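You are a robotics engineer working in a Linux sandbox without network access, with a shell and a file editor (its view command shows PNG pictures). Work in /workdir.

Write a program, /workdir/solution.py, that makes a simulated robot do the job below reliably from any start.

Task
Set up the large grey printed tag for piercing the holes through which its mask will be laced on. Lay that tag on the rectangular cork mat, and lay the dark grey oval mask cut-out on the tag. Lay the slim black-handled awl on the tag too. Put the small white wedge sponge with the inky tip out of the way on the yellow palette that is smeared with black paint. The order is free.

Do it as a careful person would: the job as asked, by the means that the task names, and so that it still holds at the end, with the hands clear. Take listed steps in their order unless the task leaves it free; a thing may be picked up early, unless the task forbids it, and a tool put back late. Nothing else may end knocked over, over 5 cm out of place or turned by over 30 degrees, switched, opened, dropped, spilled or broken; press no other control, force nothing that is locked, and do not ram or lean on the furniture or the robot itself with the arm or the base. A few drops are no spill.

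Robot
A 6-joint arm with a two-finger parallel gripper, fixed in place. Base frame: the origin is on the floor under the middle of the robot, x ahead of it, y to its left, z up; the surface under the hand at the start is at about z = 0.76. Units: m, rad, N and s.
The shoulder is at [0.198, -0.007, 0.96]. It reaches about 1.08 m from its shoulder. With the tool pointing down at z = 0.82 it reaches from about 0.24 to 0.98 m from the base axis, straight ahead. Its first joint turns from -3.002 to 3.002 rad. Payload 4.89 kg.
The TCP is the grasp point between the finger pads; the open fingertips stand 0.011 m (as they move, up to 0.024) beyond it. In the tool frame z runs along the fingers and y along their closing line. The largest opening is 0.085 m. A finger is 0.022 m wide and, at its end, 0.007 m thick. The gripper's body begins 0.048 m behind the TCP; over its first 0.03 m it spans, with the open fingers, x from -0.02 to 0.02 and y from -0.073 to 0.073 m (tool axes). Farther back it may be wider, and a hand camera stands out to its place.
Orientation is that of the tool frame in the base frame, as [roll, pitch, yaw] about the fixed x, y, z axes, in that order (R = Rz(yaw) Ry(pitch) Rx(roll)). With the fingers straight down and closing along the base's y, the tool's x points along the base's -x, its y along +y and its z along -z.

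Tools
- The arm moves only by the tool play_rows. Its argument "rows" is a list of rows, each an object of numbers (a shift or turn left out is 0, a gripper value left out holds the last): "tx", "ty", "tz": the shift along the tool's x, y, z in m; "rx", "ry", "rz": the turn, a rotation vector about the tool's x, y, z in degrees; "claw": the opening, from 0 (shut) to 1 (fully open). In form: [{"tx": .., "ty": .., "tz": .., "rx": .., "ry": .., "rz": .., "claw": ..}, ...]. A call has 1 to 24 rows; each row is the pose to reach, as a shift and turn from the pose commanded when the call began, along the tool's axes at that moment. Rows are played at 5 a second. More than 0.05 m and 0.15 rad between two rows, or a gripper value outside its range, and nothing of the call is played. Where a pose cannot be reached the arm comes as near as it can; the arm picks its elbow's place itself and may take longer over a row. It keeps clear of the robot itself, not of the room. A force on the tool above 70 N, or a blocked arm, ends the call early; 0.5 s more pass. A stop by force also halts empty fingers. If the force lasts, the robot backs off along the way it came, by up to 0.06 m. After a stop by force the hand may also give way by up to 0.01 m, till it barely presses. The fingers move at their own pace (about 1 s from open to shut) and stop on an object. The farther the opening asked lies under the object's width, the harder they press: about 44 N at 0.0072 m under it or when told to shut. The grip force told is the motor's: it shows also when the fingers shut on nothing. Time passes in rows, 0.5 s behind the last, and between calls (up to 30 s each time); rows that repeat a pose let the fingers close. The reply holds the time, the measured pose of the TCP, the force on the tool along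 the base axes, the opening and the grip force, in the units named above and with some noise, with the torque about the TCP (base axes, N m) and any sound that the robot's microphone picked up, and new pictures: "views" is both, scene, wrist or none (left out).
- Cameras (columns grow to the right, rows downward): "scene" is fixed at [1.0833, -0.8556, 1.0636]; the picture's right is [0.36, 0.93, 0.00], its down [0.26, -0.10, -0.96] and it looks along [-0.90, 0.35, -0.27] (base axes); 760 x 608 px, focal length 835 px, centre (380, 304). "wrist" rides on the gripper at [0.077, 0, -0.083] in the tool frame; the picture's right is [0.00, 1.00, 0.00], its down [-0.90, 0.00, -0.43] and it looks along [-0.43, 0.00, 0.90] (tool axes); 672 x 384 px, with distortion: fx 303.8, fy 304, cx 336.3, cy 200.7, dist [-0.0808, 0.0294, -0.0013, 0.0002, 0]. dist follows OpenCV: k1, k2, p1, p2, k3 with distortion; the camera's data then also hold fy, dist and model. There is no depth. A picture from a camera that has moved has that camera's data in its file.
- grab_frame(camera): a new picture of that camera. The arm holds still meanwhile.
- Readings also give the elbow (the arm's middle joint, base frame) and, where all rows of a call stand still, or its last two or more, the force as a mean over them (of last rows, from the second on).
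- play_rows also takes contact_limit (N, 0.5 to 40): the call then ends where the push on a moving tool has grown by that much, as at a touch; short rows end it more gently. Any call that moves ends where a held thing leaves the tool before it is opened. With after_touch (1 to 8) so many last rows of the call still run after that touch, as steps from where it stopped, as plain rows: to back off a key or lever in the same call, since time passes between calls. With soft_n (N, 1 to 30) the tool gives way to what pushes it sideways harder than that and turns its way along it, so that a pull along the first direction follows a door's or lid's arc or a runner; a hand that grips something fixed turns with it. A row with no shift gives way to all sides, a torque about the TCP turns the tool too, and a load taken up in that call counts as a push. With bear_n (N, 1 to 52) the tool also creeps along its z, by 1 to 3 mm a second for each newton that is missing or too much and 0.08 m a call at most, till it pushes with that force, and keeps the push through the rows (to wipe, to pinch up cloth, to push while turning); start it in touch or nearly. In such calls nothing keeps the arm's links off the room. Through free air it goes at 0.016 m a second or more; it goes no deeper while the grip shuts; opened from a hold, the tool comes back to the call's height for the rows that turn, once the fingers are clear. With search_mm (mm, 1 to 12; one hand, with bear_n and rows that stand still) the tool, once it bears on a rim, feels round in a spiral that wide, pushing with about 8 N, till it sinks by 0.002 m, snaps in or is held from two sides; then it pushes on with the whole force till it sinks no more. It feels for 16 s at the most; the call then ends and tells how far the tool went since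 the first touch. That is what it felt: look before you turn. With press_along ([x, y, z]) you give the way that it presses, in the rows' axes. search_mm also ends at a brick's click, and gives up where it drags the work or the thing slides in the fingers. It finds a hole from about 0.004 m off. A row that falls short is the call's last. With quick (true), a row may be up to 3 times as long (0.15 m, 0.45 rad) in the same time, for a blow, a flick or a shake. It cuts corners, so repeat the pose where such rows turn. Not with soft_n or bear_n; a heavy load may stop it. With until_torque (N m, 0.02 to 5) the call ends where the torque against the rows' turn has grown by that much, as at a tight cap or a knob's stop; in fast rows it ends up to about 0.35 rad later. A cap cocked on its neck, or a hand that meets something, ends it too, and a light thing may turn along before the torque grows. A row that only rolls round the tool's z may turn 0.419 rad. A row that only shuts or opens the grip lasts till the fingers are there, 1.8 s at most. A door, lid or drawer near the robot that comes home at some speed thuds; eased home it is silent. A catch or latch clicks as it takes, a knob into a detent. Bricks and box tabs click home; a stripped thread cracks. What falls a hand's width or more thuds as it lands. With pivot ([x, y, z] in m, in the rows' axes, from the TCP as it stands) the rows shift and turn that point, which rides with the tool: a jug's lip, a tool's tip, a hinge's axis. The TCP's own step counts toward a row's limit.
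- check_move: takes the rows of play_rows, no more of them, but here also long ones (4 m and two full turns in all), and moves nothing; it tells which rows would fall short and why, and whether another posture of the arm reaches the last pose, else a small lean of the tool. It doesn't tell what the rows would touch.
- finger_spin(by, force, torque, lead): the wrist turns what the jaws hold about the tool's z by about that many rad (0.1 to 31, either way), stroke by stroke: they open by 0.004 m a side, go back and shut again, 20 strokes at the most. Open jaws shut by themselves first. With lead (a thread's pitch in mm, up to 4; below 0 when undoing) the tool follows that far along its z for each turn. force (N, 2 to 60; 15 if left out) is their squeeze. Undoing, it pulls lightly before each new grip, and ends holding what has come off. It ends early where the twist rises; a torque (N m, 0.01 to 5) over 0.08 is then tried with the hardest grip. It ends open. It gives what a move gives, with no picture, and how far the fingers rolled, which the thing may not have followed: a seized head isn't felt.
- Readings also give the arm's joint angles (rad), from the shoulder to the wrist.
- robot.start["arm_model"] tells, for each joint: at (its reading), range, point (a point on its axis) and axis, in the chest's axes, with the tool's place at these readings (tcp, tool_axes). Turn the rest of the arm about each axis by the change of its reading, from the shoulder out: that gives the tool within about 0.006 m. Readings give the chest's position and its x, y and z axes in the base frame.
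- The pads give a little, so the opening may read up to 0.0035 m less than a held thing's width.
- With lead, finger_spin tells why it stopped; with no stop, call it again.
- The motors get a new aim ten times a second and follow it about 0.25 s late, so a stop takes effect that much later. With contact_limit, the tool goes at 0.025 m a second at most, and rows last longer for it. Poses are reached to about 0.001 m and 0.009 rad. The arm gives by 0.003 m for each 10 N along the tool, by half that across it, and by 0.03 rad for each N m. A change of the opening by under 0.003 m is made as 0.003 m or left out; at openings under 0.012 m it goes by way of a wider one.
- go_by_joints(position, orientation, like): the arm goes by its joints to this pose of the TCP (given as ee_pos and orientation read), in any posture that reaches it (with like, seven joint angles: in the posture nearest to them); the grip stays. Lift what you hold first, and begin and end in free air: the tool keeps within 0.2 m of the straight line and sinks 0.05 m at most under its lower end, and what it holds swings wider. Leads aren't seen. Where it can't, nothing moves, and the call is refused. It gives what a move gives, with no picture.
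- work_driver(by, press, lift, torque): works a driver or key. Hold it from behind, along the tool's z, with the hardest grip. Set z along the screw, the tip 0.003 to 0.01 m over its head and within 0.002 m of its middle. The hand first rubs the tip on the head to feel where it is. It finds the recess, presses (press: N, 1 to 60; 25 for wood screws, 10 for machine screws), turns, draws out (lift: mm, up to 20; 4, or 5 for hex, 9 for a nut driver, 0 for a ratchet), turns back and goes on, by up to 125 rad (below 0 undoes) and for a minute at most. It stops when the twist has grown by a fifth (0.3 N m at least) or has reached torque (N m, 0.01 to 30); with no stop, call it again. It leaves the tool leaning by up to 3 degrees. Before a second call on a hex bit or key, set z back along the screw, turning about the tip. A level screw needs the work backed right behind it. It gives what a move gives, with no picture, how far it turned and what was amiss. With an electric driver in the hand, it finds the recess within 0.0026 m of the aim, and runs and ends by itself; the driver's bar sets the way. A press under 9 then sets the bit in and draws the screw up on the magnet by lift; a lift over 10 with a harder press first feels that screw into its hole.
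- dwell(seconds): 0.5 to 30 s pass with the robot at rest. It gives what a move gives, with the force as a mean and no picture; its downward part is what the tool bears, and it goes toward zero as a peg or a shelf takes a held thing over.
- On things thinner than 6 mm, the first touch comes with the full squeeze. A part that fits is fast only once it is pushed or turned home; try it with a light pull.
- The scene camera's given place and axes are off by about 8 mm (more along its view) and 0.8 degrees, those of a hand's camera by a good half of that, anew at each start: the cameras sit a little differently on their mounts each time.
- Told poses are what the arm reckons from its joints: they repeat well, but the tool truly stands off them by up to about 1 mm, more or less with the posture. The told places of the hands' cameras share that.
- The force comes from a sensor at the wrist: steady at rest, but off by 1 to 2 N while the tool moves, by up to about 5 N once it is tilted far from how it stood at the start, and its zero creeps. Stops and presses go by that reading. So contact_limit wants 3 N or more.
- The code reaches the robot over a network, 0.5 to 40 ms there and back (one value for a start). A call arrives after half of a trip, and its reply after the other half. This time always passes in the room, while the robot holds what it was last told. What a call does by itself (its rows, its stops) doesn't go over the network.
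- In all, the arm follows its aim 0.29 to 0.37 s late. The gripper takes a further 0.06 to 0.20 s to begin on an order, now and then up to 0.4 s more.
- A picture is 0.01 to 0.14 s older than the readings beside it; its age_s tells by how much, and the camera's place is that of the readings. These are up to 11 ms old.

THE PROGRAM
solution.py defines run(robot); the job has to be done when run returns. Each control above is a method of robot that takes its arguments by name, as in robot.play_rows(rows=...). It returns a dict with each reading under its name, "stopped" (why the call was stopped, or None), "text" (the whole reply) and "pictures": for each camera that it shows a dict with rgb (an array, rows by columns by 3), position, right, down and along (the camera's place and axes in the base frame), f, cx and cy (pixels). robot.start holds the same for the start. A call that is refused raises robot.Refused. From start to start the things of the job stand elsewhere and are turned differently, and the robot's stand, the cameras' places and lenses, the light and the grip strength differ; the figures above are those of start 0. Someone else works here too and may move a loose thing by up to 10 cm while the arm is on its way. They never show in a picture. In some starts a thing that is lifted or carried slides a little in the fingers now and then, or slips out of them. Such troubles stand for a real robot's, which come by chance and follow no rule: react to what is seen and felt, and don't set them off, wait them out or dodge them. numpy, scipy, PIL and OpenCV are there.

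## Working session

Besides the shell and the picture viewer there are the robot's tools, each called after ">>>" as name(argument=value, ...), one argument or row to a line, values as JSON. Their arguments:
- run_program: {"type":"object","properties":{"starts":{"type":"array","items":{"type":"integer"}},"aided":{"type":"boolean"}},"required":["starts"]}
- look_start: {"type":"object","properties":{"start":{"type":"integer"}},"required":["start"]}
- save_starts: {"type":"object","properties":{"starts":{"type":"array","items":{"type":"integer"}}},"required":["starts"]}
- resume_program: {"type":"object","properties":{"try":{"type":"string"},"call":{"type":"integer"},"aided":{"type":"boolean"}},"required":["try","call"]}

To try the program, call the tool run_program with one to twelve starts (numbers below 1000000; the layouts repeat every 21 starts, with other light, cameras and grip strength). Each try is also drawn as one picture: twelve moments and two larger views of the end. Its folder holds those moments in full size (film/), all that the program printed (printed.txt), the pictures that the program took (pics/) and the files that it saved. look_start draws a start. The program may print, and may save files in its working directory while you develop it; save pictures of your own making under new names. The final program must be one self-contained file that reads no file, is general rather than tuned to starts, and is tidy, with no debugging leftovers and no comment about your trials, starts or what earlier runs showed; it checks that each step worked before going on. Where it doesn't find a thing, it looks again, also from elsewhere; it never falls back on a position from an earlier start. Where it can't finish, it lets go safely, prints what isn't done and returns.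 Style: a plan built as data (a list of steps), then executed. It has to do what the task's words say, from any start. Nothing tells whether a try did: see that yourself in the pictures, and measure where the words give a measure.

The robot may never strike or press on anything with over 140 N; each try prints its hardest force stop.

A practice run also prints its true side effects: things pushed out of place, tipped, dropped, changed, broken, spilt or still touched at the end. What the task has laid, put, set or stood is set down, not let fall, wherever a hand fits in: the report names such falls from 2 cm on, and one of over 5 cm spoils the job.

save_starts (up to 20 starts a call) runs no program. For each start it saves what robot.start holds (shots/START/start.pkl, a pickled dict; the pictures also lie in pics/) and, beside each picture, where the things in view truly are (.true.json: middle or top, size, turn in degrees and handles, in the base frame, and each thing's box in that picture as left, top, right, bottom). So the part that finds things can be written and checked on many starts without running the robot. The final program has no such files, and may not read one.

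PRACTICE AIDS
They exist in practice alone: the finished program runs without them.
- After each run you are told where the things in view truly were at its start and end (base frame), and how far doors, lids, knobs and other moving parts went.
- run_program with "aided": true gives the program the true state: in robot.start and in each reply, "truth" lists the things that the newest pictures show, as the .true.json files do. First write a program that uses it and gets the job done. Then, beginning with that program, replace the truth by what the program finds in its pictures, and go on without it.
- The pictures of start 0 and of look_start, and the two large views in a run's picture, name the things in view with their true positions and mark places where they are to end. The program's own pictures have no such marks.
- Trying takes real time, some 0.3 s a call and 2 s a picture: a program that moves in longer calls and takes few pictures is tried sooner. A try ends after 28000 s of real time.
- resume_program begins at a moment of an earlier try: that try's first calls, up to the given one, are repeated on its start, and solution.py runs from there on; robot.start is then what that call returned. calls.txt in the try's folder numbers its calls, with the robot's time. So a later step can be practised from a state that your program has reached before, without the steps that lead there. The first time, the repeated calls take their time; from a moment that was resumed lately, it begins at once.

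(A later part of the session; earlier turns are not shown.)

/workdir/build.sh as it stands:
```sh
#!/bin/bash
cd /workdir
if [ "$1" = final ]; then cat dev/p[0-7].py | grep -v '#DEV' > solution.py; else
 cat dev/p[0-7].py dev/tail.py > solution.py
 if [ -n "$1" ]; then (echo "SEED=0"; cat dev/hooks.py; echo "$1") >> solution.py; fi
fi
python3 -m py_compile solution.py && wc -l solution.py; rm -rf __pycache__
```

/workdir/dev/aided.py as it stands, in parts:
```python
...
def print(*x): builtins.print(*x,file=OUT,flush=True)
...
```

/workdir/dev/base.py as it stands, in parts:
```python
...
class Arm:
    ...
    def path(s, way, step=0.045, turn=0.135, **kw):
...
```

View /workdir/runs/057_start240/film.png

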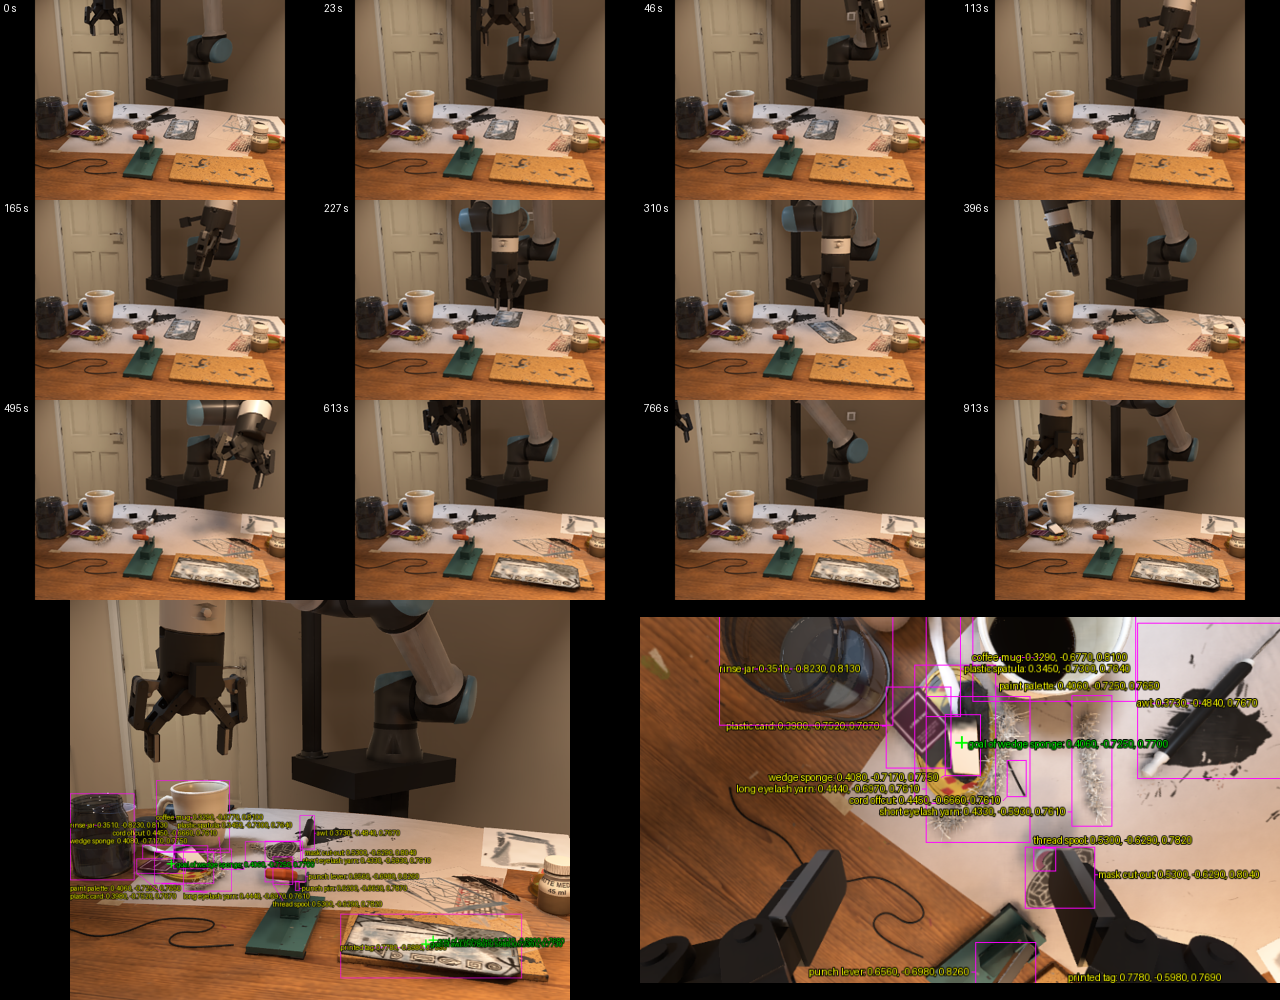

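```bash
cd /workdir; sed -n 46,200p runs/057_start240/calls.txt | awk '{printf "%s:%s%s ", $1, $2, ($4=="grab_frame"?"G":"")}'; echo; ls runs/057_start240/film; sed -n 1,260p dev/p2.py
```

```text
46:112.9G 47:123.0 48:123.0G 49:144.7 50:144.7G 51:146.0 52:147.9 53:149.6 54:150.9 55:151.0G 56:152.7 57:153.8 58:155.5 59:157.0 60:158.7 61:159.8 62:164.7 63:164.8G 64:170.1 65:170.2G 66:188.1 67:188.2G 68:189.7 69:191.7 70:194.2 71:196.7 72:199.2 73:200.1 74:201.2 75:204.7 76:204.7G 77:210.1 78:210.2G 79:227.3 80:227.4G 81:228.9 82:231.0 83:233.5 84:236.0 85:238.5 86:239.4 87:240.5 88:244.1 89:244.1G 90:252.7 91:252.8G 92:254.1 93:257.2 94:260.9 95:262.2 96:265.3 97:267.0 98:268.7 99:272.5 100:272.5G 101:279.4 102:279.4G 103:291.3 104:291.4G 105:310.3 106:310.4G 107:311.9 108:313.8 109:316.5 110:319.2 111:321.9 112:322.8 113:323.9 114:327.1 115:327.1G 116:342.4 117:342.4G 118:352.6 119:352.6G 120:354.1 121:356.0 122:358.7 123:359.9 124:361.0 125:362.9 126:367.1 127:367.1G 128:375.4 129:375.4G 130:396.4 131:396.4G 132:406.3 133:406.3G 134:407.8 135:409.7 136:411.8 137:413.9 138:415.0 139:416.1 140:418.0 141:422.5 142:422.6G 143:431.1 144:431.1G 145:443.6 146:445.3 147:445.4G 148:446.7 149:449.8 150:453.5 151:454.8 152:459.7 153:459.8G 154:460.9 155:463.1 156:464.8 157:470.3 158:472.0 159:473.3 160:477.2 161:477.3G 162:487.1 163:488.8 164:488.9G 165:495.3 166:495.4G 167:502.8 168:502.8G 169:512.1 170:516.4 171:516.4G 172:518.6 173:518.6G 174:520.8 175:520.8G 176:522.9 177:523.0G 178:525.1 179:525.1G 180:527.3 181:527.3G 182:531.3 183:531.3G 184:533.8 185:533.9G 186:536.4 187:536.5G 188:539.0 189:539.0G 190:541.6 191:541.6G 192:544.1 193:544.2G 194:548.1 195:548.2G 196:550.9 197:551.0G 198:553.7 199:553.7G 200:556.3 
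00_0s.png
01_23s.png
02_46s.png
03_113s.png
04_165s.png
05_227s.png
06_310s.png
07_396s.png
08_495s.png
09_613s.png
10_766s.png
11_913s.png

# ---------------------------------------------------------- finding things

def box(length, width, middle=0.0):
    """Corners of a rectangle in a thing's own axes (x along its length)."""
    return np.array([[1, 1], [-1, 1], [-1, -1], [1, -1]]) * [length / 2, width / 2] + [middle, 0]


def oval(length, width):
    angle = np.linspace(0, 2 * np.pi, 36, endpoint=False)
    return np.column_stack([np.cos(angle) * length / 2, np.sin(angle) * width / 2])


def mirrored(half_in_mm):
    half = np.array(half_in_mm) / 1000
    return np.vstack([half, half[-2:0:-1] * [1, -1]])


def trace(polygon, step=0.0007):
    """Points along a polygon's sides, and the side's direction at each."""
    points, angles = [], []
    for a, b in zip(polygon, np.roll(polygon, -1, 0)):
        count = int(np.linalg.norm(b - a) / step) + 1
        points.append(a + np.outer((np.arange(count) + 0.5) / count, b - a))
        angles.append(np.full(count, bearing(b - a)))
    return np.vstack(points), np.concatenate(angles)


def cues(views, grid):
    """Maps of what tells the things apart, as the median of the views on a grid."""
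    rgb, seen = median([view.level(grid) for view in views])
    seen = shrink(seen, 1)
    mm = 0.001 / grid.pitch
    logs = np.log(rgb + 12)
    light = brightness(rgb)
    red, yellow = (blur(logs[..., k] - logs[..., k + 1], mm) for k in (0, 1))
    white = blur(cv2.dilate(blur(light, 2 * mm), np.ones((int(80 * mm),) * 2)), 15 * mm)
    sigma = max(0.8 * mm, 0.7)
    slopes = [np.gradient(blur(channel, sigma) * sigma) for channel in (light, 1.5 * red, yellow)]
    xx, xy, yy = (sum(s[i] * s[j] for s in slopes) for i, j in ((1, 1), (1, 0), (0, 0)))
    maps = {"light": light, "shade": white - light, "dark": ramp(white - light, 0.6, 1.1),
            "grey": ramp(yellow, 0.45, 0.25), "ochre": ramp(yellow, 0.35, 0.55) * ramp(red, 0.75, 0.55),
            "yellow": ramp(yellow - np.abs(red), 0.08, 0.25) * ramp(yellow, 0.2, 0.35) * ramp(white - light, 1.3, 1.0),
            "busy": ramp(blur(np.abs(blur(light, sigma) - blur(light, 2.5 * mm + 0.7)), 1.5 * mm), 0.012, 0.04)}
    maps["fine"] = blur(light, 0.8 * mm) - blur(light, 3 * mm)
    maps["fine power"] = maps["fine"] ** 2
    maps["black"] = maps["dark"] * (np.abs(red) < 0.25)
    for name, floor in (("edge", 0.03), ("faint edge", 0.01)):
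        maps[name + " cos"], maps[name + " sin"] = np.array([yy - xx, 2 * xy]) / (xx + yy + floor ** 2)
    return {name: (layer * seen).astype(np.float32) for name, layer in maps.items()} | {"seen": seen.astype(np.float32)}


class Probe:
    """Means of the cues over shapes turned by one yaw, for every place on the grid at once."""

    def __init__(self, maps, pitch, yaw):
        self.maps, self.yaw = maps, yaw
        self.to_pixels = np.array([[np.cos(yaw), -np.sin(yaw)], [-np.sin(yaw), -np.cos(yaw)]]) / pitch

    def area(self, cue, polygon):
        corners = polygon @ self.to_pixels
        reach = int(np.abs(corners).max()) + 2
        fine = np.zeros((4 * (2 * reach + 1),) * 2, np.uint8)
        cv2.fillPoly(fine, [np.rint((corners + reach) * 4 + 1.5).astype(np.int32)], 255)
        kernel = cv2.resize(fine, None, fx=0.25, fy=0.25, interpolation=cv2.INTER_AREA).astype(np.float32)
        return self.spread(cue, kernel / kernel.sum())

    def line(self, cue, *polygons):
        points = np.vstack([trace(polygon)[0] for polygon in polygons])
        return self.spread(cue, self.splat(points, np.ones(len(points))))

    def edge(self, polygon, cue="edge"):
        """Near one where contours run along the polygon's sides."""
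        points, angles = trace(polygon)
        doubled = 2 * (angles + self.yaw)
        return np.maximum(self.spread(cue + " cos", self.splat(points, np.cos(doubled)))
                          + self.spread(cue + " sin", self.splat(points, np.sin(doubled))), 0)

    def framed(self, polygon, cue="edge"):
        """Like edge, but low where one of the sides is missing."""
        sides = [self.edge(np.array(ends), cue) for ends in zip(polygon, np.roll(polygon, -1, 0))]
        return np.prod(np.add(sides, 0.02), axis=0) ** (1 / len(sides))

    def splat(self, points, weights):
        pixels = points @ self.to_pixels
        reach = int(np.abs(pixels).max()) + 2
        kernel = np.zeros((2 * reach + 1,) * 2, np.float32)
        for corner in itertools.product((0, 1), repeat=2):
            near = np.floor(pixels).astype(int) + corner
            np.add.at(kernel, (near[:, 1] + reach, near[:, 0] + reach), weights * np.prod(1 - np.abs(pixels - near), 1))
        return kernel / len(points)

    def spread(self, cue, kernel):
        return cv2.filter2D(self.maps[cue], -1, kernel, borderType=cv2.BORDER_CONSTANT)


def looks_like_tag(probe):
    """A grey rectangle full of print."""
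    face = box(TAG.length - 0.01, TAG.width - 0.01)
    grey, busy = probe.area("grey", face), probe.area("busy", face)
    return probe.framed(TAG.outline) * ramp(grey, 0.2, 0.6) * ramp(busy, 0.2, 0.5)


def looks_like_mat(probe):
    """A rectangle with a margin of cork."""
    margin = probe.line("ochre", box(MAT.length - 0.012, MAT.width - 0.012))
    return probe.framed(MAT.outline, "faint edge") * ramp(margin, 0.2, 0.7)


def looks_like_palette(probe):
    """A yellow oval with dark paint in its middle."""
    rim, paint = probe.line("yellow", PALETTE.outline * 0.9), probe.area("dark", PALETTE.outline * 0.7)
    return probe.edge(PALETTE.outline) ** 0.5 * ramp(rim, 0.08, 0.45) * ramp(paint, 0.2, 0.5)


def looks_like_mask(probe):
    """The white lines of its print, in relation to all the fine detail there."""
    face = oval(0.068, 0.034)
    lines = probe.line("fine", *MASK_PRINT) - probe.area("fine", face)
    return ramp(lines / np.sqrt(probe.area("fine power", face) + 0.003), 0.2, 1.1)


def looks_like_awl(probe):
    """A black bar with a white butt behind it, and a ferrule and a needle ahead; its middle is the handle's."""
    handle, butt, ferrule = box(0.102, 0.009), box(0.020, 0.008, -0.0655), box(0.004, 0.006, 0.0555)
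    black = probe.area("light", handle)
    ends = ramp(probe.area("light", butt) - black, 0.3, 1.0) * ramp(probe.area("light", ferrule) - black, 0.1, 0.9)
    tips = probe.edge(box(0.036, 0.002, 0.0765), "faint edge") + probe.edge(box(0.025, 0.012, -0.0655), "faint edge")
    sides = probe.edge(box(HANDLE_LENGTH, AWL.width))
    return ramp(probe.area("dark", handle), 0.45, 0.8) * ends * (0.7 * sides + 0.2 * tips)


def looks_like_sponge(probe):
    """Plain white with an inky end.  In a glare its outline is lost, and the lone bar of fading ink has to tell."""
    body, ink = box(0.028, 0.018, -0.006), box(0.007, 0.020, 0.021)
    inky = ramp(probe.area("light", body) - probe.area("light", ink), 0.3, 0.9)
    white = ramp(probe.area("shade", body), 0.6, 0.2) * ramp(probe.area("grey", body), 0.3, 0.8)
    plain = ramp(probe.area("busy", body * 0.7), 0.8, 0.3)
    lone = ramp(probe.line("dark", box(0.030, 0.044, 0.022)), 0.3, 0.1)
    bar = ramp(probe.framed(box(0.009, 0.025, 0.0215)), 0.15, 0.45)
    inner, outer = (probe.area("light", box(0.003, 0.018, along)) for along in (0.0185, 0.0235))
    tip = lone * bar * ramp(inner - outer, 0, 0.4) * probe.edge(SPONGE.outline, "faint edge")
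    return inky * white * plain * np.maximum(probe.framed(SPONGE.outline, "faint edge"), 0.48 * np.tanh(5 * tip))


@dataclass(frozen=True, eq=False)
class Thing:
    """A thing of the job: its shape, and the judge that scores how well a spot in the pictures resembles it."""
    name: str
    outline: np.ndarray
    thickness: float
    rise: float          # height of its visible outline over what it lies on
    period: float        # turn after which it looks the same
    judge: object
    least_score: float

    @property
    def length(self):
        return float(np.ptp(self.outline[:, 0]))

    @property
    def width(self):
        return float(np.ptp(self.outline[:, 1]))

    @property
    def radius(self):
        return float(np.linalg.norm(self.outline, axis=1).max())


HANDLE_LENGTH = 0.105
MASK_SHAPE = mirrored([(38, 0), (34, 7), (26, 13.5), (16, 17.5), (2, 19), (-1, 23.5), (-8, 25.5), (-14, 23.5),
                       (-17, 18), (-25, 14.5), (-33, 8), (-38, 0)])
MASK_PRINT = [mirrored(half) for half in (
    [(-36.5, 0), (-30.5, 7), (-16, 12.5), (2, 13.3), (-2.3, 8.5), (-2.7, 2), (-15, 2), (-18.5, 4.3), (-20.5, 0)],
    [(-0.5, 0), (6, 6), (6.3, 13.3), (27.5, 8), (25, 0)],
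    [(9.5, 0), (15, 6), (22, 6.3), (17.5, 0)],
    [(-29.5, 0), (-26, 5.3), (-24.7, 0)])]
TAG = Thing("tag", box(0.171, 0.088), 0.001, 0.001, np.pi, looks_like_tag, 0.45)
MAT = Thing("mat", box(0.200, 0.114), 0.008, 0.008, np.pi, looks_like_mat, 0.6)
PALETTE = Thing("palette", oval(0.124, 0.078), 0.009, 0.005, np.pi, looks_like_palette, 0.3)
MASK = Thing("mask", MASK_SHAPE, 0.001, 0.001, 2 * np.pi, looks_like_mask, 0.4)
AWL = Thing("awl", box(0.19, 0.014), 0.014, 0.007, 2 * np.pi, looks_like_awl, 0.5)
SPONGE = Thing("sponge", box(0.048, 0.025), 0.018, 0.011, 2 * np.pi, looks_like_sponge, 0.38)


@dataclass
class Place:
    """Where a thing lies: its middle at the height of its underside, and its yaw."""
    thing: Thing
    at: np.ndarray
    yaw: float
    score: float = 0.0

    def world(self, points):
        points = np.asarray(points)
        return self.at + points[..., :1] * heading(self.yaw) + points[..., 1:2] * heading(self.yaw + np.pi / 2)

    def own(self, points):
        return (np.asarray(points) - self.at) @ np.column_stack([heading(self.yaw), heading(self.yaw + np.pi / 2)])

    @property
    def outline(self):
        return self.world(self.thing.outline)

    @property
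    def top(self):
        return self.at[2] + self.thing.thickness

    def filled(self, step=0.008):
        """Points all over the underside."""
        rim = trace(self.thing.outline, step)[0]
        return self.world(np.vstack([rim * scale for scale in np.arange(1, 0, -2 * step / self.thing.width)]))

    def moved(self, shift):
        return Place(self.thing, self.at + shift, self.yaw, self.score)

    def is_like(self, other, distance):
        """Whether both lie alike, within this distance at the middle and twice that at the ends."""
        swing = abs(wrap(self.yaw - other.yaw, np.pi)) * self.thing.radius
        return gap(self.at, other.at) < distance and swing < 2 * distance

    def depth(self, points):
        """How far points lie inside the outline; negative outside."""
        contour, points = (self.thing.outline * 1000).astype(np.float32), self.own(np.atleast_2d(points)) * 1000
        return np.array([cv2.pointPolygonTest(contour, tuple(point), True) for point in points]) / 1000


def best_place(thing, views, centre, reach, pitch, yaws):
    """The best fit of a thing that lies within reach of the centre, and at its height."""
    grid = Grid(centre + UP * thing.rise, reach + thing.radius + 0.02, pitch)
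    maps = cues(views, grid)
    within = np.hypot(*np.ogrid[[slice(-(grid.size // 2), grid.size // 2 + 1)] * 2]) * pitch <= reach
    if EXCL is not None: within = within & (np.linalg.norm((grid.world(*np.meshgrid(*[np.arange(grid.size)]*2))-EXCL)[...,:2],axis=-1)>0.03)  #DEV
    best = Place(thing, centre, yaws[0])
    for yaw in yaws:
        scores = thing.judge(Probe(maps, pitch, yaw)) * within
        row, col = np.unravel_index(scores.argmax(), scores.shape)
        if scores[row, col] > best.score:
            best = Place(thing, at_height(grid.world(col, row), centre[2]), yaw, float(scores[row, col]))
    return best


def find(thing, views, centre, reach):
    """Search coarsely around the centre and at its height, then finely around the best fit."""
    pitch = 0.002 if reach > 0.2 or thing.width > 0.06 else 0.0015
    step = min(0.007 / thing.radius, 0.17)
    if thing is MASK:
        pitch, step = 0.7 * pitch, 0.07
    rough = best_place(thing, views, centre, reach, pitch, np.arange(0, thing.period, step))
    yaws = rough.yaw + np.add.outer(np.arange(0, thing.period, np.pi), np.linspace(-step, step, 9)).ravel()
    return best_place(thing, views, rough.at, 0.005, 0.0008, yaws)
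```

```bash
cd /workdir; python3 - <<'E'
import cv2,numpy as np
ims=[]
for c in (91,102,104,106,117,119,129,131,133,144,147,153,161,164,166):
    im=cv2.imread('runs/057_start240/pics/%03d_wrist.png'%c); im=cv2.resize(im,None,fx=0.85,fy=0.85,interpolation=cv2.INTER_AREA); cv2.putText(im,str(c),(5,25),0,0.9,(0,255,0),2); ims.append(im)
cv2.imwrite('/tmp/t.png',np.vstack([np.hstack(ims[i:i+3]) for i in range(0,15,3)]))
E
```

```text
[ WARN:0@0.006] global loadsave.cpp:275 findDecoder imread_('runs/057_start240/pics/091_wrist.png'): can't open/read file: check file path/integrity
Traceback (most recent call last):
  File "<stdin>", line 4, in <module>
cv2.error: OpenCV(4.12.0) /io/opencv/modules/imgproc/src/resize.cpp:4208: error: (-215:Assertion failed) !ssize.empty() in function 'resize'
```

View /tmp/t.png

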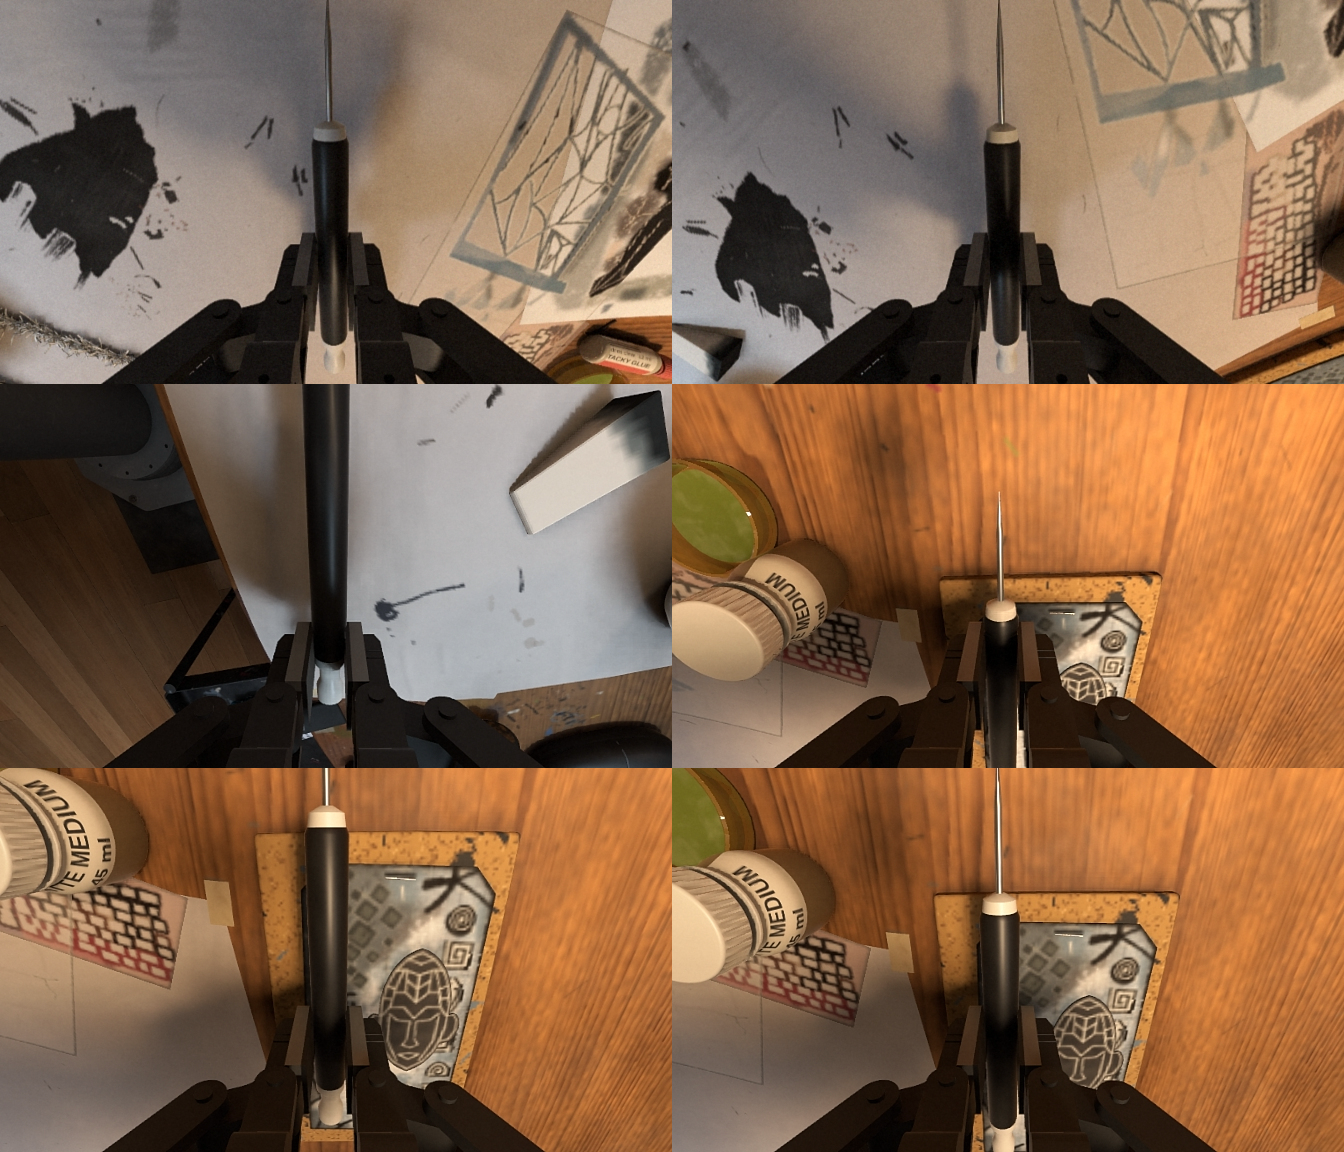

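```bash
cd /workdir; ls runs/057_start240/pics | grep png | tr '\n' ' '; python3 - <<'E'
import cv2,numpy as np,glob,os
ims=[]
F=[f for f in sorted(glob.glob('runs/057_start240/pics/*_wrist.png')) if 88<=int(os.path.basename(f)[:3])<=168]
for f in F[:15]:
    im=cv2.imread(f); im=cv2.resize(im,None,fx=0.85,fy=0.85,interpolation=cv2.INTER_AREA); cv2.putText(im,os.path.basename(f)[:3],(5,25),0,0.9,(0,255,0),2); ims.append(im)
while len(ims)%3: ims.append(ims[0]*0)
cv2.imwrite('/tmp/t.png',np.vstack([np.hstack(ims[i:i+3]) for i in range(0,len(ims),3)]))
E
```

```text
000_scene.png 000_wrist.png 003_wrist.png 006_wrist.png 008_wrist.png 010_wrist.png 013_wrist.png 015_wrist.png 018_wrist.png 020_wrist.png 023_wrist.png 025_wrist.png 028_wrist.png 030_wrist.png 033_wrist.png 035_wrist.png 038_wrist.png 040_wrist.png 043_wrist.png 045_wrist.png 055_wrist.png 058_wrist.png 061_wrist.png 064_wrist.png 069_wrist.png 079_wrist.png 081_wrist.png 084_wrist.png 094_wrist.png 097_wrist.png 100_wrist.png 110_wrist.png 113_wrist.png 123_wrist.png 125_wrist.png 128_wrist.png 131_wrist.png 141_wrist.png 143_wrist.png 146_wrist.png 154_wrist.png 157_wrist.png 160_wrist.png 162_wrist.png 172_wrist.png 174_wrist.png 178_wrist.png 184_wrist.png 193_wrist.png 196_wrist.png 199_wrist.png 201_wrist.png 204_wrist.png 206_wrist.png 208_wrist.png 211_wrist.png 213_wrist.png 215_wrist.png 217_wrist.png 219_wrist.png 221_wrist.png 223_wrist.png 225_wrist.png 227_wrist.png 229_wrist.png 232_wrist.png 234_wrist.png 236_wrist.png 238_wrist.png 240_wrist.png 246_wrist.png 248_wrist.png 250_wrist.png 252_wrist.png 254_wrist.png 256_wrist.png 258_wrist.png 260_wrist.png 262_wrist.png 265_wrist.png 267_wrist.png 269_wrist.png 271_wrist.png 273_wrist.png 275_wrist.png 277_wrist.png 279_wrist.png 281_wrist.png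 287_wrist.png 289_wrist.png 291_wrist.png 293_wrist.png 295_wrist.png 297_wrist.png 299_wrist.png 301_wrist.png 303_wrist.png 305_wrist.png 307_wrist.png 310_wrist.png 312_wrist.png 314_wrist.png 316_wrist.png 318_wrist.png 320_wrist.png 322_wrist.png 328_wrist.png 330_wrist.png 332_wrist.png 334_wrist.png 336_wrist.png 338_wrist.png 340_wrist.png 342_wrist.png 344_wrist.png 346_wrist.png 348_wrist.png 350_wrist.png 353_wrist.png 355_wrist.png 357_wrist.png 359_wrist.png 361_wrist.png 363_wrist.png 369_wrist.png 371_wrist.png 373_wrist.png 375_wrist.png 377_wrist.png 379_wrist.png 381_wrist.png 383_wrist.png 385_wrist.png 387_wrist.png 389_wrist.png 391_wrist.png 393_wrist.png 395_wrist.png 397_wrist.png 399_wrist.png 402_wrist.png 404_wrist.png 408_wrist.png 410_wrist.png 412_wrist.png 420_wrist.png 427_wrist.png 
```

```bash
cd /workdir; cat > dev/sheet.py <<'E'
import cv2,numpy as np,glob,os,sys
run=glob.glob('/workdir/runs/'+sys.argv[1]+'*')[0]; want=[int(a) for a in sys.argv[2:]]
G=[int(l.split()[0]) for l in open(run+'/calls.txt') if 'grab_frame' in l]
F=sorted(glob.glob(run+'/pics/*_wrist.png'))[1:]
assert len(G)==len(F),(len(G),len(F))
ims=[]
for c,f in zip(G,F):
    if c in want:
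        im=cv2.imread(f); im=cv2.resize(im,None,fx=0.85,fy=0.85,interpolation=cv2.INTER_AREA); cv2.putText(im,str(c),(5,25),0,0.9,(0,255,0),2); ims.append(im)
while len(ims)%3: ims.append(ims[0]*0)
cv2.imwrite('/tmp/t.png',np.vstack([np.hstack(ims[i:i+3]) for i in range(0,len(ims),3)]))
E
python3 dev/sheet.py 057_start240 91 102 104 106 117 119 129 131 133 144 147 153 161 164 166
```

```text
(no output)
```

View /tmp/t.png

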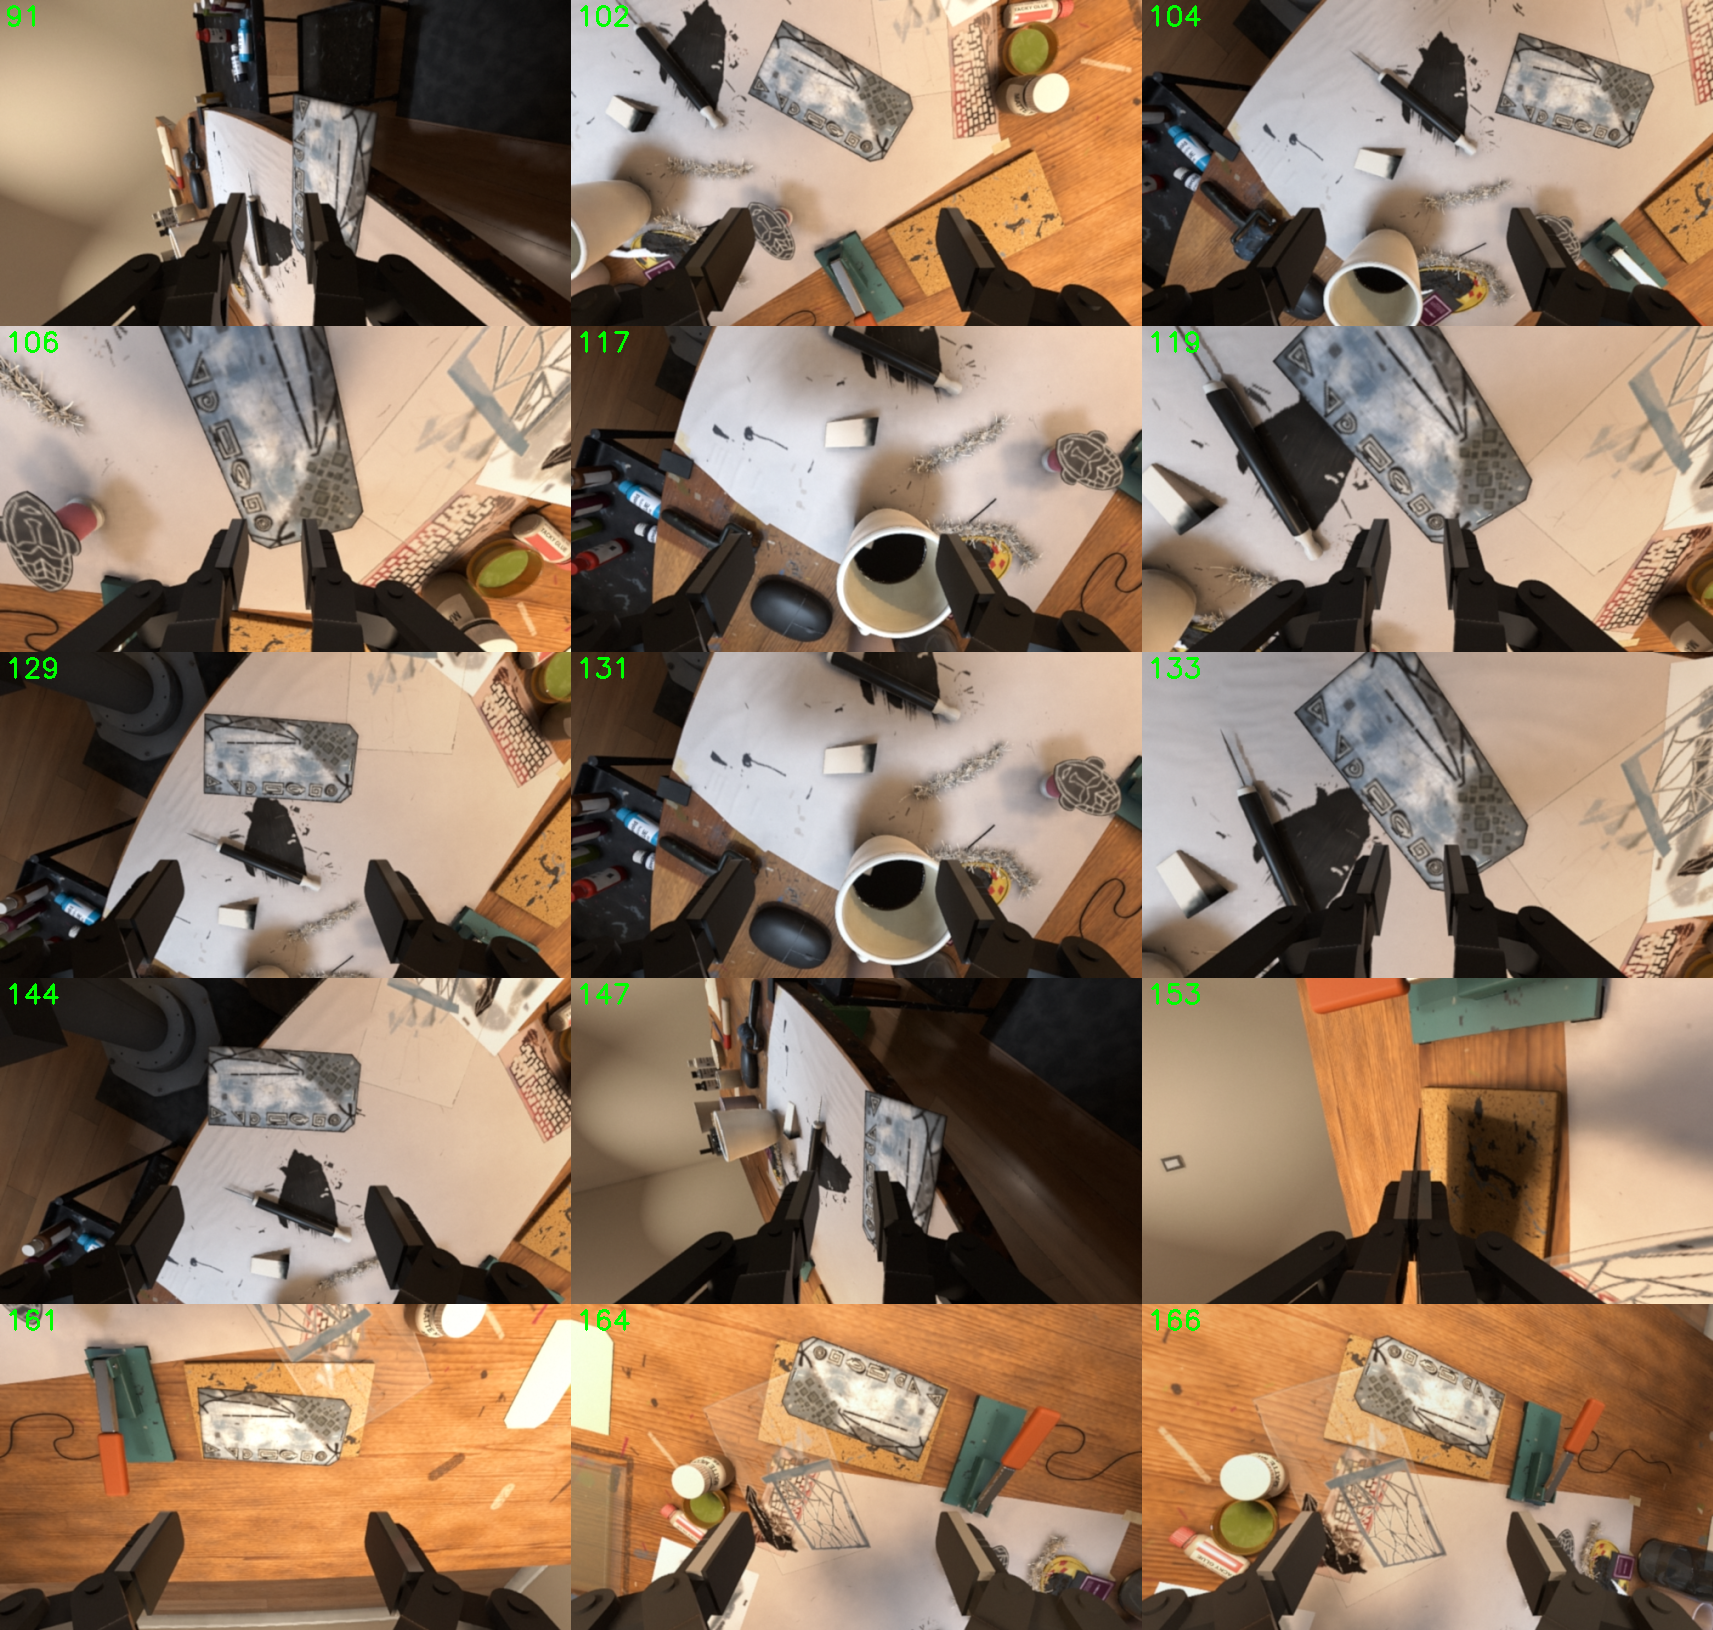

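```bash
cd /workdir; cat > solution.py <<'E'
def run(robot):
    print(robot.start["text"][:1500])
    robot.grab_frame(camera="wrist")
    robot.grab_frame(camera="scene")
E
```

```text
(no output)
```

>>> resume_program(
  try="057_start240",
  call=122,
  aided=true,
)

```text
start 240: the program ran to its end; ended at 359 s after 2 calls; force stops 0; side effects: tag is still touched; picture: runs/058_start240/film.png
truly, at the start (base frame, m): printed tag middle [0.526, -0.482, 0.761], turned -137.0 degrees; cork piercing mat top [0.771, -0.58, 0.768], turned -135.0 degrees; mask cut-out middle [0.53, -0.629, 0.804], turned -135.0 degrees; awl middle [0.361, -0.45, 0.767], turned 112.0 degrees; wedge sponge middle [0.336, -0.553, 0.767]; paint palette middle [0.406, -0.725, 0.765], turned -135.0 degrees; ink roller middle [0.147, -0.611, 0.77], turned -135.0 degrees; rubber roller middle [0.179, -0.643, 0.777], turned to -0.0 degrees (shut 0.0, open 360.0); coffee mug middle [0.329, -0.677, 0.81], turned -127.0 degrees; computer mouse middle [0.212, -0.725, 0.773], turned -135.0 degrees; plastic cup middle [0.289, -0.786, 0.797], turned -135.0 degrees; plastic spatula middle [0.345, -0.73, 0.764], turned -135.0 degrees; short eyelash yarn middle [0.433, -0.593, 0.761]; marker pen middle [0.077, -0.867, 0.769], turned 35.0 degrees; rinse jar middle [0.351, -0.823, 0.813], turned -135.0 degrees; plastic card middle [0.398, -0.752, 0.767], turned -135.0 degrees
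truly, at the end (base frame, m): printed tag middle [0.434, -0.379, 0.761], turned -110.0 degrees; cork piercing mat top [0.771, -0.58, 0.768], turned -135.0 degrees; mask cut-out middle [0.53, -0.629, 0.804], turned -135.0 degrees; awl middle [0.373, -0.484, 0.767], turned 141.0 degrees; wedge sponge middle [0.336, -0.553, 0.767]; paint palette middle [0.406, -0.725, 0.765], turned -135.0 degrees; short eyelash yarn middle [0.433, -0.593, 0.761]; leaf stencil middle [0.602, -0.292, 0.761], its own corners [[0.698, -0.199, 0.761], [0.575, -0.161, 0.761], [0.506, -0.386, 0.76], [0.629, -0.423, 0.76]], 100% lying open; thread spool middle [0.53, -0.629, 0.782], turned -135.0 degrees; brick stencil middle [0.704, -0.409, 0.76], its own corners [[0.703, -0.335, 0.76], [0.652, -0.355, 0.76], [0.704, -0.483, 0.76], [0.755, -0.463, 0.76]], 100% lying open; painted sheet middle [0.645, -0.246, 0.76], its own corners [[0.63, -0.126, 0.76], [0.526, -0.22, 0.76], [0.66, -0.366, 0.761], [0.763, -0.272, 0.76]], 100% lying open; cord offcut middle [0.445, -0.666, 0.761]; coffee mug middle [0.329, -0.677, 0.81], turned -127.0 degrees; long eyelash yarn middle [0.444, -0.697, 0.761]; medium jar middle [0.754, -0.419, 0.79], turned 15.0 degrees; small glue bottle middle [0.745, -0.332, 0.768], turned -66.0 degrees
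truly, parts that move: rubber roller turns from 0 (shut) to 360 (open) degrees: -0 at the start, -0 to -0 on the way, -0 at the end; punch pin slides from 0 (shut) to 6 (open) mm: -0 at the start, -0 to -0 on the way, -0 at the end; punch lever turns from 0 (shut) to 24 (open) degrees: -0 at the start, -0 to -0 on the way, -0 at the end
time_s: 358.7
ee_pos: [0.4535, -0.4113, 0.7852]
orientation: [3.138, 0.003, 2.155]
contact_force: [-0.6, 0.3, 6.6]
moment: [0.08, -0.01, -0.02]
opening: 0.0269
finger_force: 0.1
joint angles: [-1.047, 0.506, 0.0, 1.955, 2.464, 1.567, -0.061]
elbow: [0.1689, -0.1749, 1.3321]
joints allow a turn about the tool's z of: [2.967, -2.967]
chest position: [0.0, -0.0, 0.9599]
chest axes: [[1.0, 0.0, 0.0001], [0.0, 1.0, -0.0001], [-0.0001, 0.0001, 1.0]]
```

>>> resume_program(
  try="057_start240",
  call=123,
  aided=true,
)

```text
start 240: the program ran to its end; ended at 360 s after 2 calls; force stops 1, the hardest at 70 N; side effects: tag is still touched; picture: runs/059_start240/film.png
truly, at the start (base frame, m): printed tag middle [0.526, -0.482, 0.761], turned -137.0 degrees; cork piercing mat top [0.771, -0.58, 0.768], turned -135.0 degrees; mask cut-out middle [0.53, -0.629, 0.804], turned -135.0 degrees; awl middle [0.361, -0.45, 0.767], turned 112.0 degrees; wedge sponge middle [0.336, -0.553, 0.767]; paint palette middle [0.406, -0.725, 0.765], turned -135.0 degrees; ink roller middle [0.147, -0.611, 0.77], turned -135.0 degrees; rubber roller middle [0.179, -0.643, 0.777], turned to -0.0 degrees (shut 0.0, open 360.0); coffee mug middle [0.329, -0.677, 0.81], turned -127.0 degrees; computer mouse middle [0.212, -0.725, 0.773], turned -135.0 degrees; plastic cup middle [0.289, -0.786, 0.797], turned -135.0 degrees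; plastic spatula middle [0.345, -0.73, 0.764], turned -135.0 degrees; short eyelash yarn middle [0.433, -0.593, 0.761]; marker pen middle [0.077, -0.867, 0.769], turned 35.0 degrees; rinse jar middle [0.351, -0.823, 0.813], turned -135.0 degrees; plastic card middle [0.398, -0.752, 0.767], turned -135.0 degrees
truly, at the end (base frame, m): printed tag middle [0.433, -0.379, 0.761], turned -109.0 degrees; cork piercing mat top [0.771, -0.58, 0.768], turned -135.0 degrees; mask cut-out middle [0.53, -0.629, 0.804], turned -135.0 degrees; awl middle [0.373, -0.484, 0.767], turned 141.0 degrees; wedge sponge middle [0.336, -0.553, 0.767]; paint palette middle [0.406, -0.725, 0.765], turned -135.0 degrees; short eyelash yarn middle [0.433, -0.593, 0.761]; leaf stencil middle [0.602, -0.292, 0.761], its own corners [[0.698, -0.199, 0.761], [0.575, -0.161, 0.761], [0.506, -0.386, 0.76], [0.629, -0.423, 0.76]], 100% lying open; thread spool middle [0.53, -0.629, 0.782], turned -135.0 degrees; brick stencil middle [0.704, -0.409, 0.76], its own corners [[0.704, -0.335, 0.76], [0.653, -0.355, 0.76], [0.704, -0.483, 0.76], [0.755, -0.463, 0.76]], 100% lying open; painted sheet middle [0.645, -0.246, 0.76], its own corners [[0.63, -0.126, 0.76], [0.526, -0.22, 0.76], [0.66, -0.366, 0.761], [0.763, -0.272, 0.76]], 100% lying open; cord offcut middle [0.445, -0.666, 0.761]; coffee mug middle [0.329, -0.677, 0.81], turned -127.0 degrees; long eyelash yarn middle [0.444, -0.697, 0.761]; medium jar middle [0.754, -0.419, 0.79], turned 15.0 degrees; small glue bottle middle [0.745, -0.332, 0.768], turned -66.0 degrees
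truly, parts that move: rubber roller turns from 0 (shut) to 360 (open) degrees: -0 at the start, -0 to -0 on the way, -0 at the end
time_s: 359.9
ee_pos: [0.4529, -0.4099, 0.7854]
orientation: [3.138, 0.0, 2.155]
contact_force: [-0.7, -0.4, 1.5]
moment: [0.07, -0.03, 0.0]
opening: 0.0269
finger_force: 0.4
joint angles: [-1.047, 0.504, 0.0, 1.958, 2.463, 1.567, -0.061]
elbow: [0.1689, -0.1739, 1.3321]
joints allow a turn about the tool's z of: [2.967, -2.967]
chest position: [0.0001, -0.0001, 0.9599]
chest axes: [[1.0, 0.0, 0.0], [0.0, 1.0, 0.0], [0.0, 0.0, 1.0]]
stops so far: 1, the hardest at 70 N
stopped in row 4: the force on the tool passed its limit at 70 N (the readings are from after the stop); the commanded pose is now the measured one
```

>>> resume_program(
  try="057_start240",
  call=151,
  aided=true,
)

```text
start 240: the program ran to its end; ended at 455 s after 2 calls; force stops 2, the hardest at 70 N; side effects: leaf stencil was pushed out of place; tag is still touched; picture: runs/060_start240/film.png
truly, at the start (base frame, m): printed tag middle [0.526, -0.482, 0.761], turned -137.0 degrees; cork piercing mat top [0.771, -0.58, 0.768], turned -135.0 degrees; mask cut-out middle [0.53, -0.629, 0.804], turned -135.0 degrees; awl middle [0.361, -0.45, 0.767], turned 112.0 degrees; wedge sponge middle [0.336, -0.553, 0.767]; paint palette middle [0.406, -0.725, 0.765], turned -135.0 degrees; ink roller middle [0.147, -0.611, 0.77], turned -135.0 degrees; rubber roller middle [0.179, -0.643, 0.777], turned to -0.0 degrees (shut 0.0, open 360.0); coffee mug middle [0.329, -0.677, 0.81], turned -127.0 degrees; computer mouse middle [0.212, -0.725, 0.773], turned -135.0 degrees; plastic cup middle [0.289, -0.786, 0.797], turned -135.0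 degrees; plastic spatula middle [0.345, -0.73, 0.764], turned -135.0 degrees; short eyelash yarn middle [0.433, -0.593, 0.761]; marker pen middle [0.077, -0.867, 0.769], turned 35.0 degrees; rinse jar middle [0.351, -0.823, 0.813], turned -135.0 degrees; plastic card middle [0.398, -0.752, 0.767], turned -135.0 degrees
truly, at the end (base frame, m): printed tag middle [0.404, -0.345, 0.814], turned -107.0 degrees; cork piercing mat top [0.771, -0.58, 0.768], turned -135.0 degrees; mask cut-out middle [0.53, -0.629, 0.804], turned -135.0 degrees; awl middle [0.373, -0.484, 0.767], turned 141.0 degrees; wedge sponge middle [0.336, -0.553, 0.767]; paint palette middle [0.406, -0.725, 0.765], turned -135.0 degrees; leaf stencil middle [0.586, -0.292, 0.776], its own corners [[0.699, -0.224, 0.761], [0.588, -0.159, 0.761], [0.481, -0.354, 0.825], [0.585, -0.422, 0.801]], 99% lying open; painted sheet middle [0.646, -0.242, 0.76], its own corners [[0.641, -0.121, 0.76], [0.53, -0.206, 0.76], [0.651, -0.363, 0.761], [0.762, -0.278, 0.76]], 100% lying open; short eyelash yarn middle [0.433, -0.593, 0.761]; brick stencil middle [0.704, -0.409, 0.76], its own corners [[0.704, -0.335, 0.76], [0.653, -0.355, 0.76], [0.704, -0.483, 0.76], [0.755, -0.463, 0.76]], 100% lying open; coffee mug middle [0.329, -0.677, 0.81], turned -127.0 degrees; thread spool middle [0.53, -0.629, 0.782], turned -135.0 degrees; ink roller middle [0.147, -0.611, 0.77], turned -135.0 degrees; cord offcut middle [0.445, -0.666, 0.761]; small glue bottle middle [0.745, -0.332, 0.768], turned -66.0 degrees; rubber roller middle [0.179, -0.643, 0.777], turned to -0.0 degrees (shut 0.0, open 360.0)
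truly, parts that move: rubber roller turns from 0 (shut) to 360 (open) degrees: -0 at the start, -0 to -0 on the way, -0 at the end; punch lever turns from 0 (shut) to 24 (open) degrees: -0 at the start, -0 to -0 on the way, -0 at the end; punch pin slides from 0 (shut) to 6 (open) mm: -0 at the start, -0 to -0 on the way, -0 at the end
time_s: 454.8
ee_pos: [0.3538, -0.2866, 0.8429]
orientation: [-2.187, 0.0, 2.822]
contact_force: [-0.8, -1.8, -0.1]
moment: [0.14, -0.08, 0.05]
opening: 0.0011
finger_force: 19.2
joint angles: [-0.642, 0.51, 0.0, 2.515, 3.449, 2.456, -0.527]
elbow: [0.2299, -0.1189, 1.3311]
joints allow a turn about the tool's z of: [3.491, -2.443]
chest position: [0.0001, -0.0001, 0.9599]
chest axes: [[1.0, 0.0, 0.0], [0.0, 1.0, 0.0], [0.0, 0.0, 1.0]]
stops so far: 2, the hardest at 70 N
```

```bash
cd /workdir; ./build.sh final; ls runs/05[89]*/pics runs/060*/pics
```

```text
1674 solution.py
runs/058_start240/pics:
151_wrist.json
151_wrist.png
152_scene.json
152_scene.png

runs/059_start240/pics:
153_wrist.json
153_wrist.png
154_scene.json
154_scene.png

runs/060_start240/pics:
186_wrist.json
186_wrist.png
187_scene.json
187_scene.png
```

```bash
cd /workdir; cmp solution.py final_057.py.bak && echo "solution.py = tested clean build"; cat > solution.py <<'E'
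import numpy as np
def run(robot):
    r = robot.start
    def show(tag, r): print(tag, r["ee_pos"], r["contact_force"], r["moment"], r["opening"], r["finger_force"], (r["stopped"] or "")[:70])
    show("start", dict(r, stopped=None))
    for k in range(3):
        rows = [dict(tx=0.0, tz=0.0)] + [dict(tx=0.0048 * i, rz=-0.5 * i) for i in range(1, 8)]
        r = robot.play_rows(rows=rows, contact_limit=20)
        show("drag", r)
E
```

```text
solution.py = tested clean build
```

>>> resume_program(
  try="057_start240",
  call=122,
  aided=true,
)

```text
start 240: the program ran to its end; ended at 366 s after 3 calls; force stops 0; side effects: leaf stencil was pushed out of place; tag is still touched; picture: runs/061_start240/film.png
truly, at the start (base frame, m): printed tag middle [0.526, -0.482, 0.761], turned -137.0 degrees; cork piercing mat top [0.771, -0.58, 0.768], turned -135.0 degrees; mask cut-out middle [0.53, -0.629, 0.804], turned -135.0 degrees; awl middle [0.361, -0.45, 0.767], turned 112.0 degrees; wedge sponge middle [0.336, -0.553, 0.767]; paint palette middle [0.406, -0.725, 0.765], turned -135.0 degrees; ink roller middle [0.147, -0.611, 0.77], turned -135.0 degrees; rubber roller middle [0.179, -0.643, 0.777], turned to -0.0 degrees (shut 0.0, open 360.0); coffee mug middle [0.329, -0.677, 0.81], turned -127.0 degrees; computer mouse middle [0.212, -0.725, 0.773], turned -135.0 degrees; plastic cup middle [0.289, -0.786, 0.797], turned -135.0 degrees; plastic spatula middle [0.345, -0.73, 0.764], turned -135.0 degrees; short eyelash yarn middle [0.433, -0.593, 0.761]; marker pen middle [0.077, -0.867, 0.769], turned 35.0 degrees; rinse jar middle [0.351, -0.823, 0.813], turned -135.0 degrees; plastic card middle [0.398, -0.752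, 0.767], turned -135.0 degrees
truly, at the end (base frame, m): printed tag middle [0.373, -0.308, 0.761], turned -101.0 degrees; cork piercing mat top [0.771, -0.58, 0.768], turned -135.0 degrees; mask cut-out middle [0.53, -0.629, 0.804], turned -135.0 degrees; awl middle [0.373, -0.484, 0.767], turned 141.0 degrees; wedge sponge middle [0.336, -0.553, 0.767]; paint palette middle [0.406, -0.725, 0.765], turned -135.0 degrees; leaf stencil middle [0.581, -0.294, 0.761], its own corners [[0.714, -0.28, 0.761], [0.641, -0.175, 0.761], [0.448, -0.309, 0.761], [0.522, -0.414, 0.76]], 100% lying open; short eyelash yarn middle [0.433, -0.593, 0.761]; painted sheet middle [0.645, -0.245, 0.76], its own corners [[0.634, -0.125, 0.76], [0.527, -0.215, 0.76], [0.656, -0.366, 0.761], [0.762, -0.275, 0.76]], 100% lying open; brick stencil middle [0.704, -0.409, 0.76], its own corners [[0.703, -0.335, 0.76], [0.652, -0.355, 0.76], [0.704, -0.483, 0.76], [0.755, -0.463, 0.76]], 100% lying open; thread spool middle [0.53, -0.629, 0.782], turned -135.0 degrees; cord offcut middle [0.445, -0.666, 0.761]; coffee mug middle [0.329, -0.677, 0.81], turned -127.0 degrees; small glue bottle middle [0.745, -0.332, 0.768], turned -66.0 degrees; shallow paint pot middle [0.751, -0.37, 0.768], turned -135.0 degrees; long eyelash yarn middle [0.444, -0.697, 0.761]
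truly, parts that move: rubber roller turns from 0 (shut) to 360 (open) degrees: -0 at the start, -0 to -0 on the way, -0 at the end
start [0.4535, -0.4113, 0.7852] [-0.6, 0.3, 6.6] [0.08, -0.01, -0.02] 0.0269 0.1 
drag [0.4357, -0.3838, 0.7853] [0.4, -2.6, 5.1] [0.18, -0.12, -0.01] 0.0269 1.1 
drag [0.4155, -0.3564, 0.785] [-1.0, -0.4, 4.8] [0.17, 0.03, -0.03] 0.0269 0.0 stopped in row 8: the force on the tool changed by as much as was aske
drag [0.3938, -0.332, 0.7852] [-0.2, -0.5, 7.4] [0.09, -0.13, -0.06] 0.0269 0.4
```

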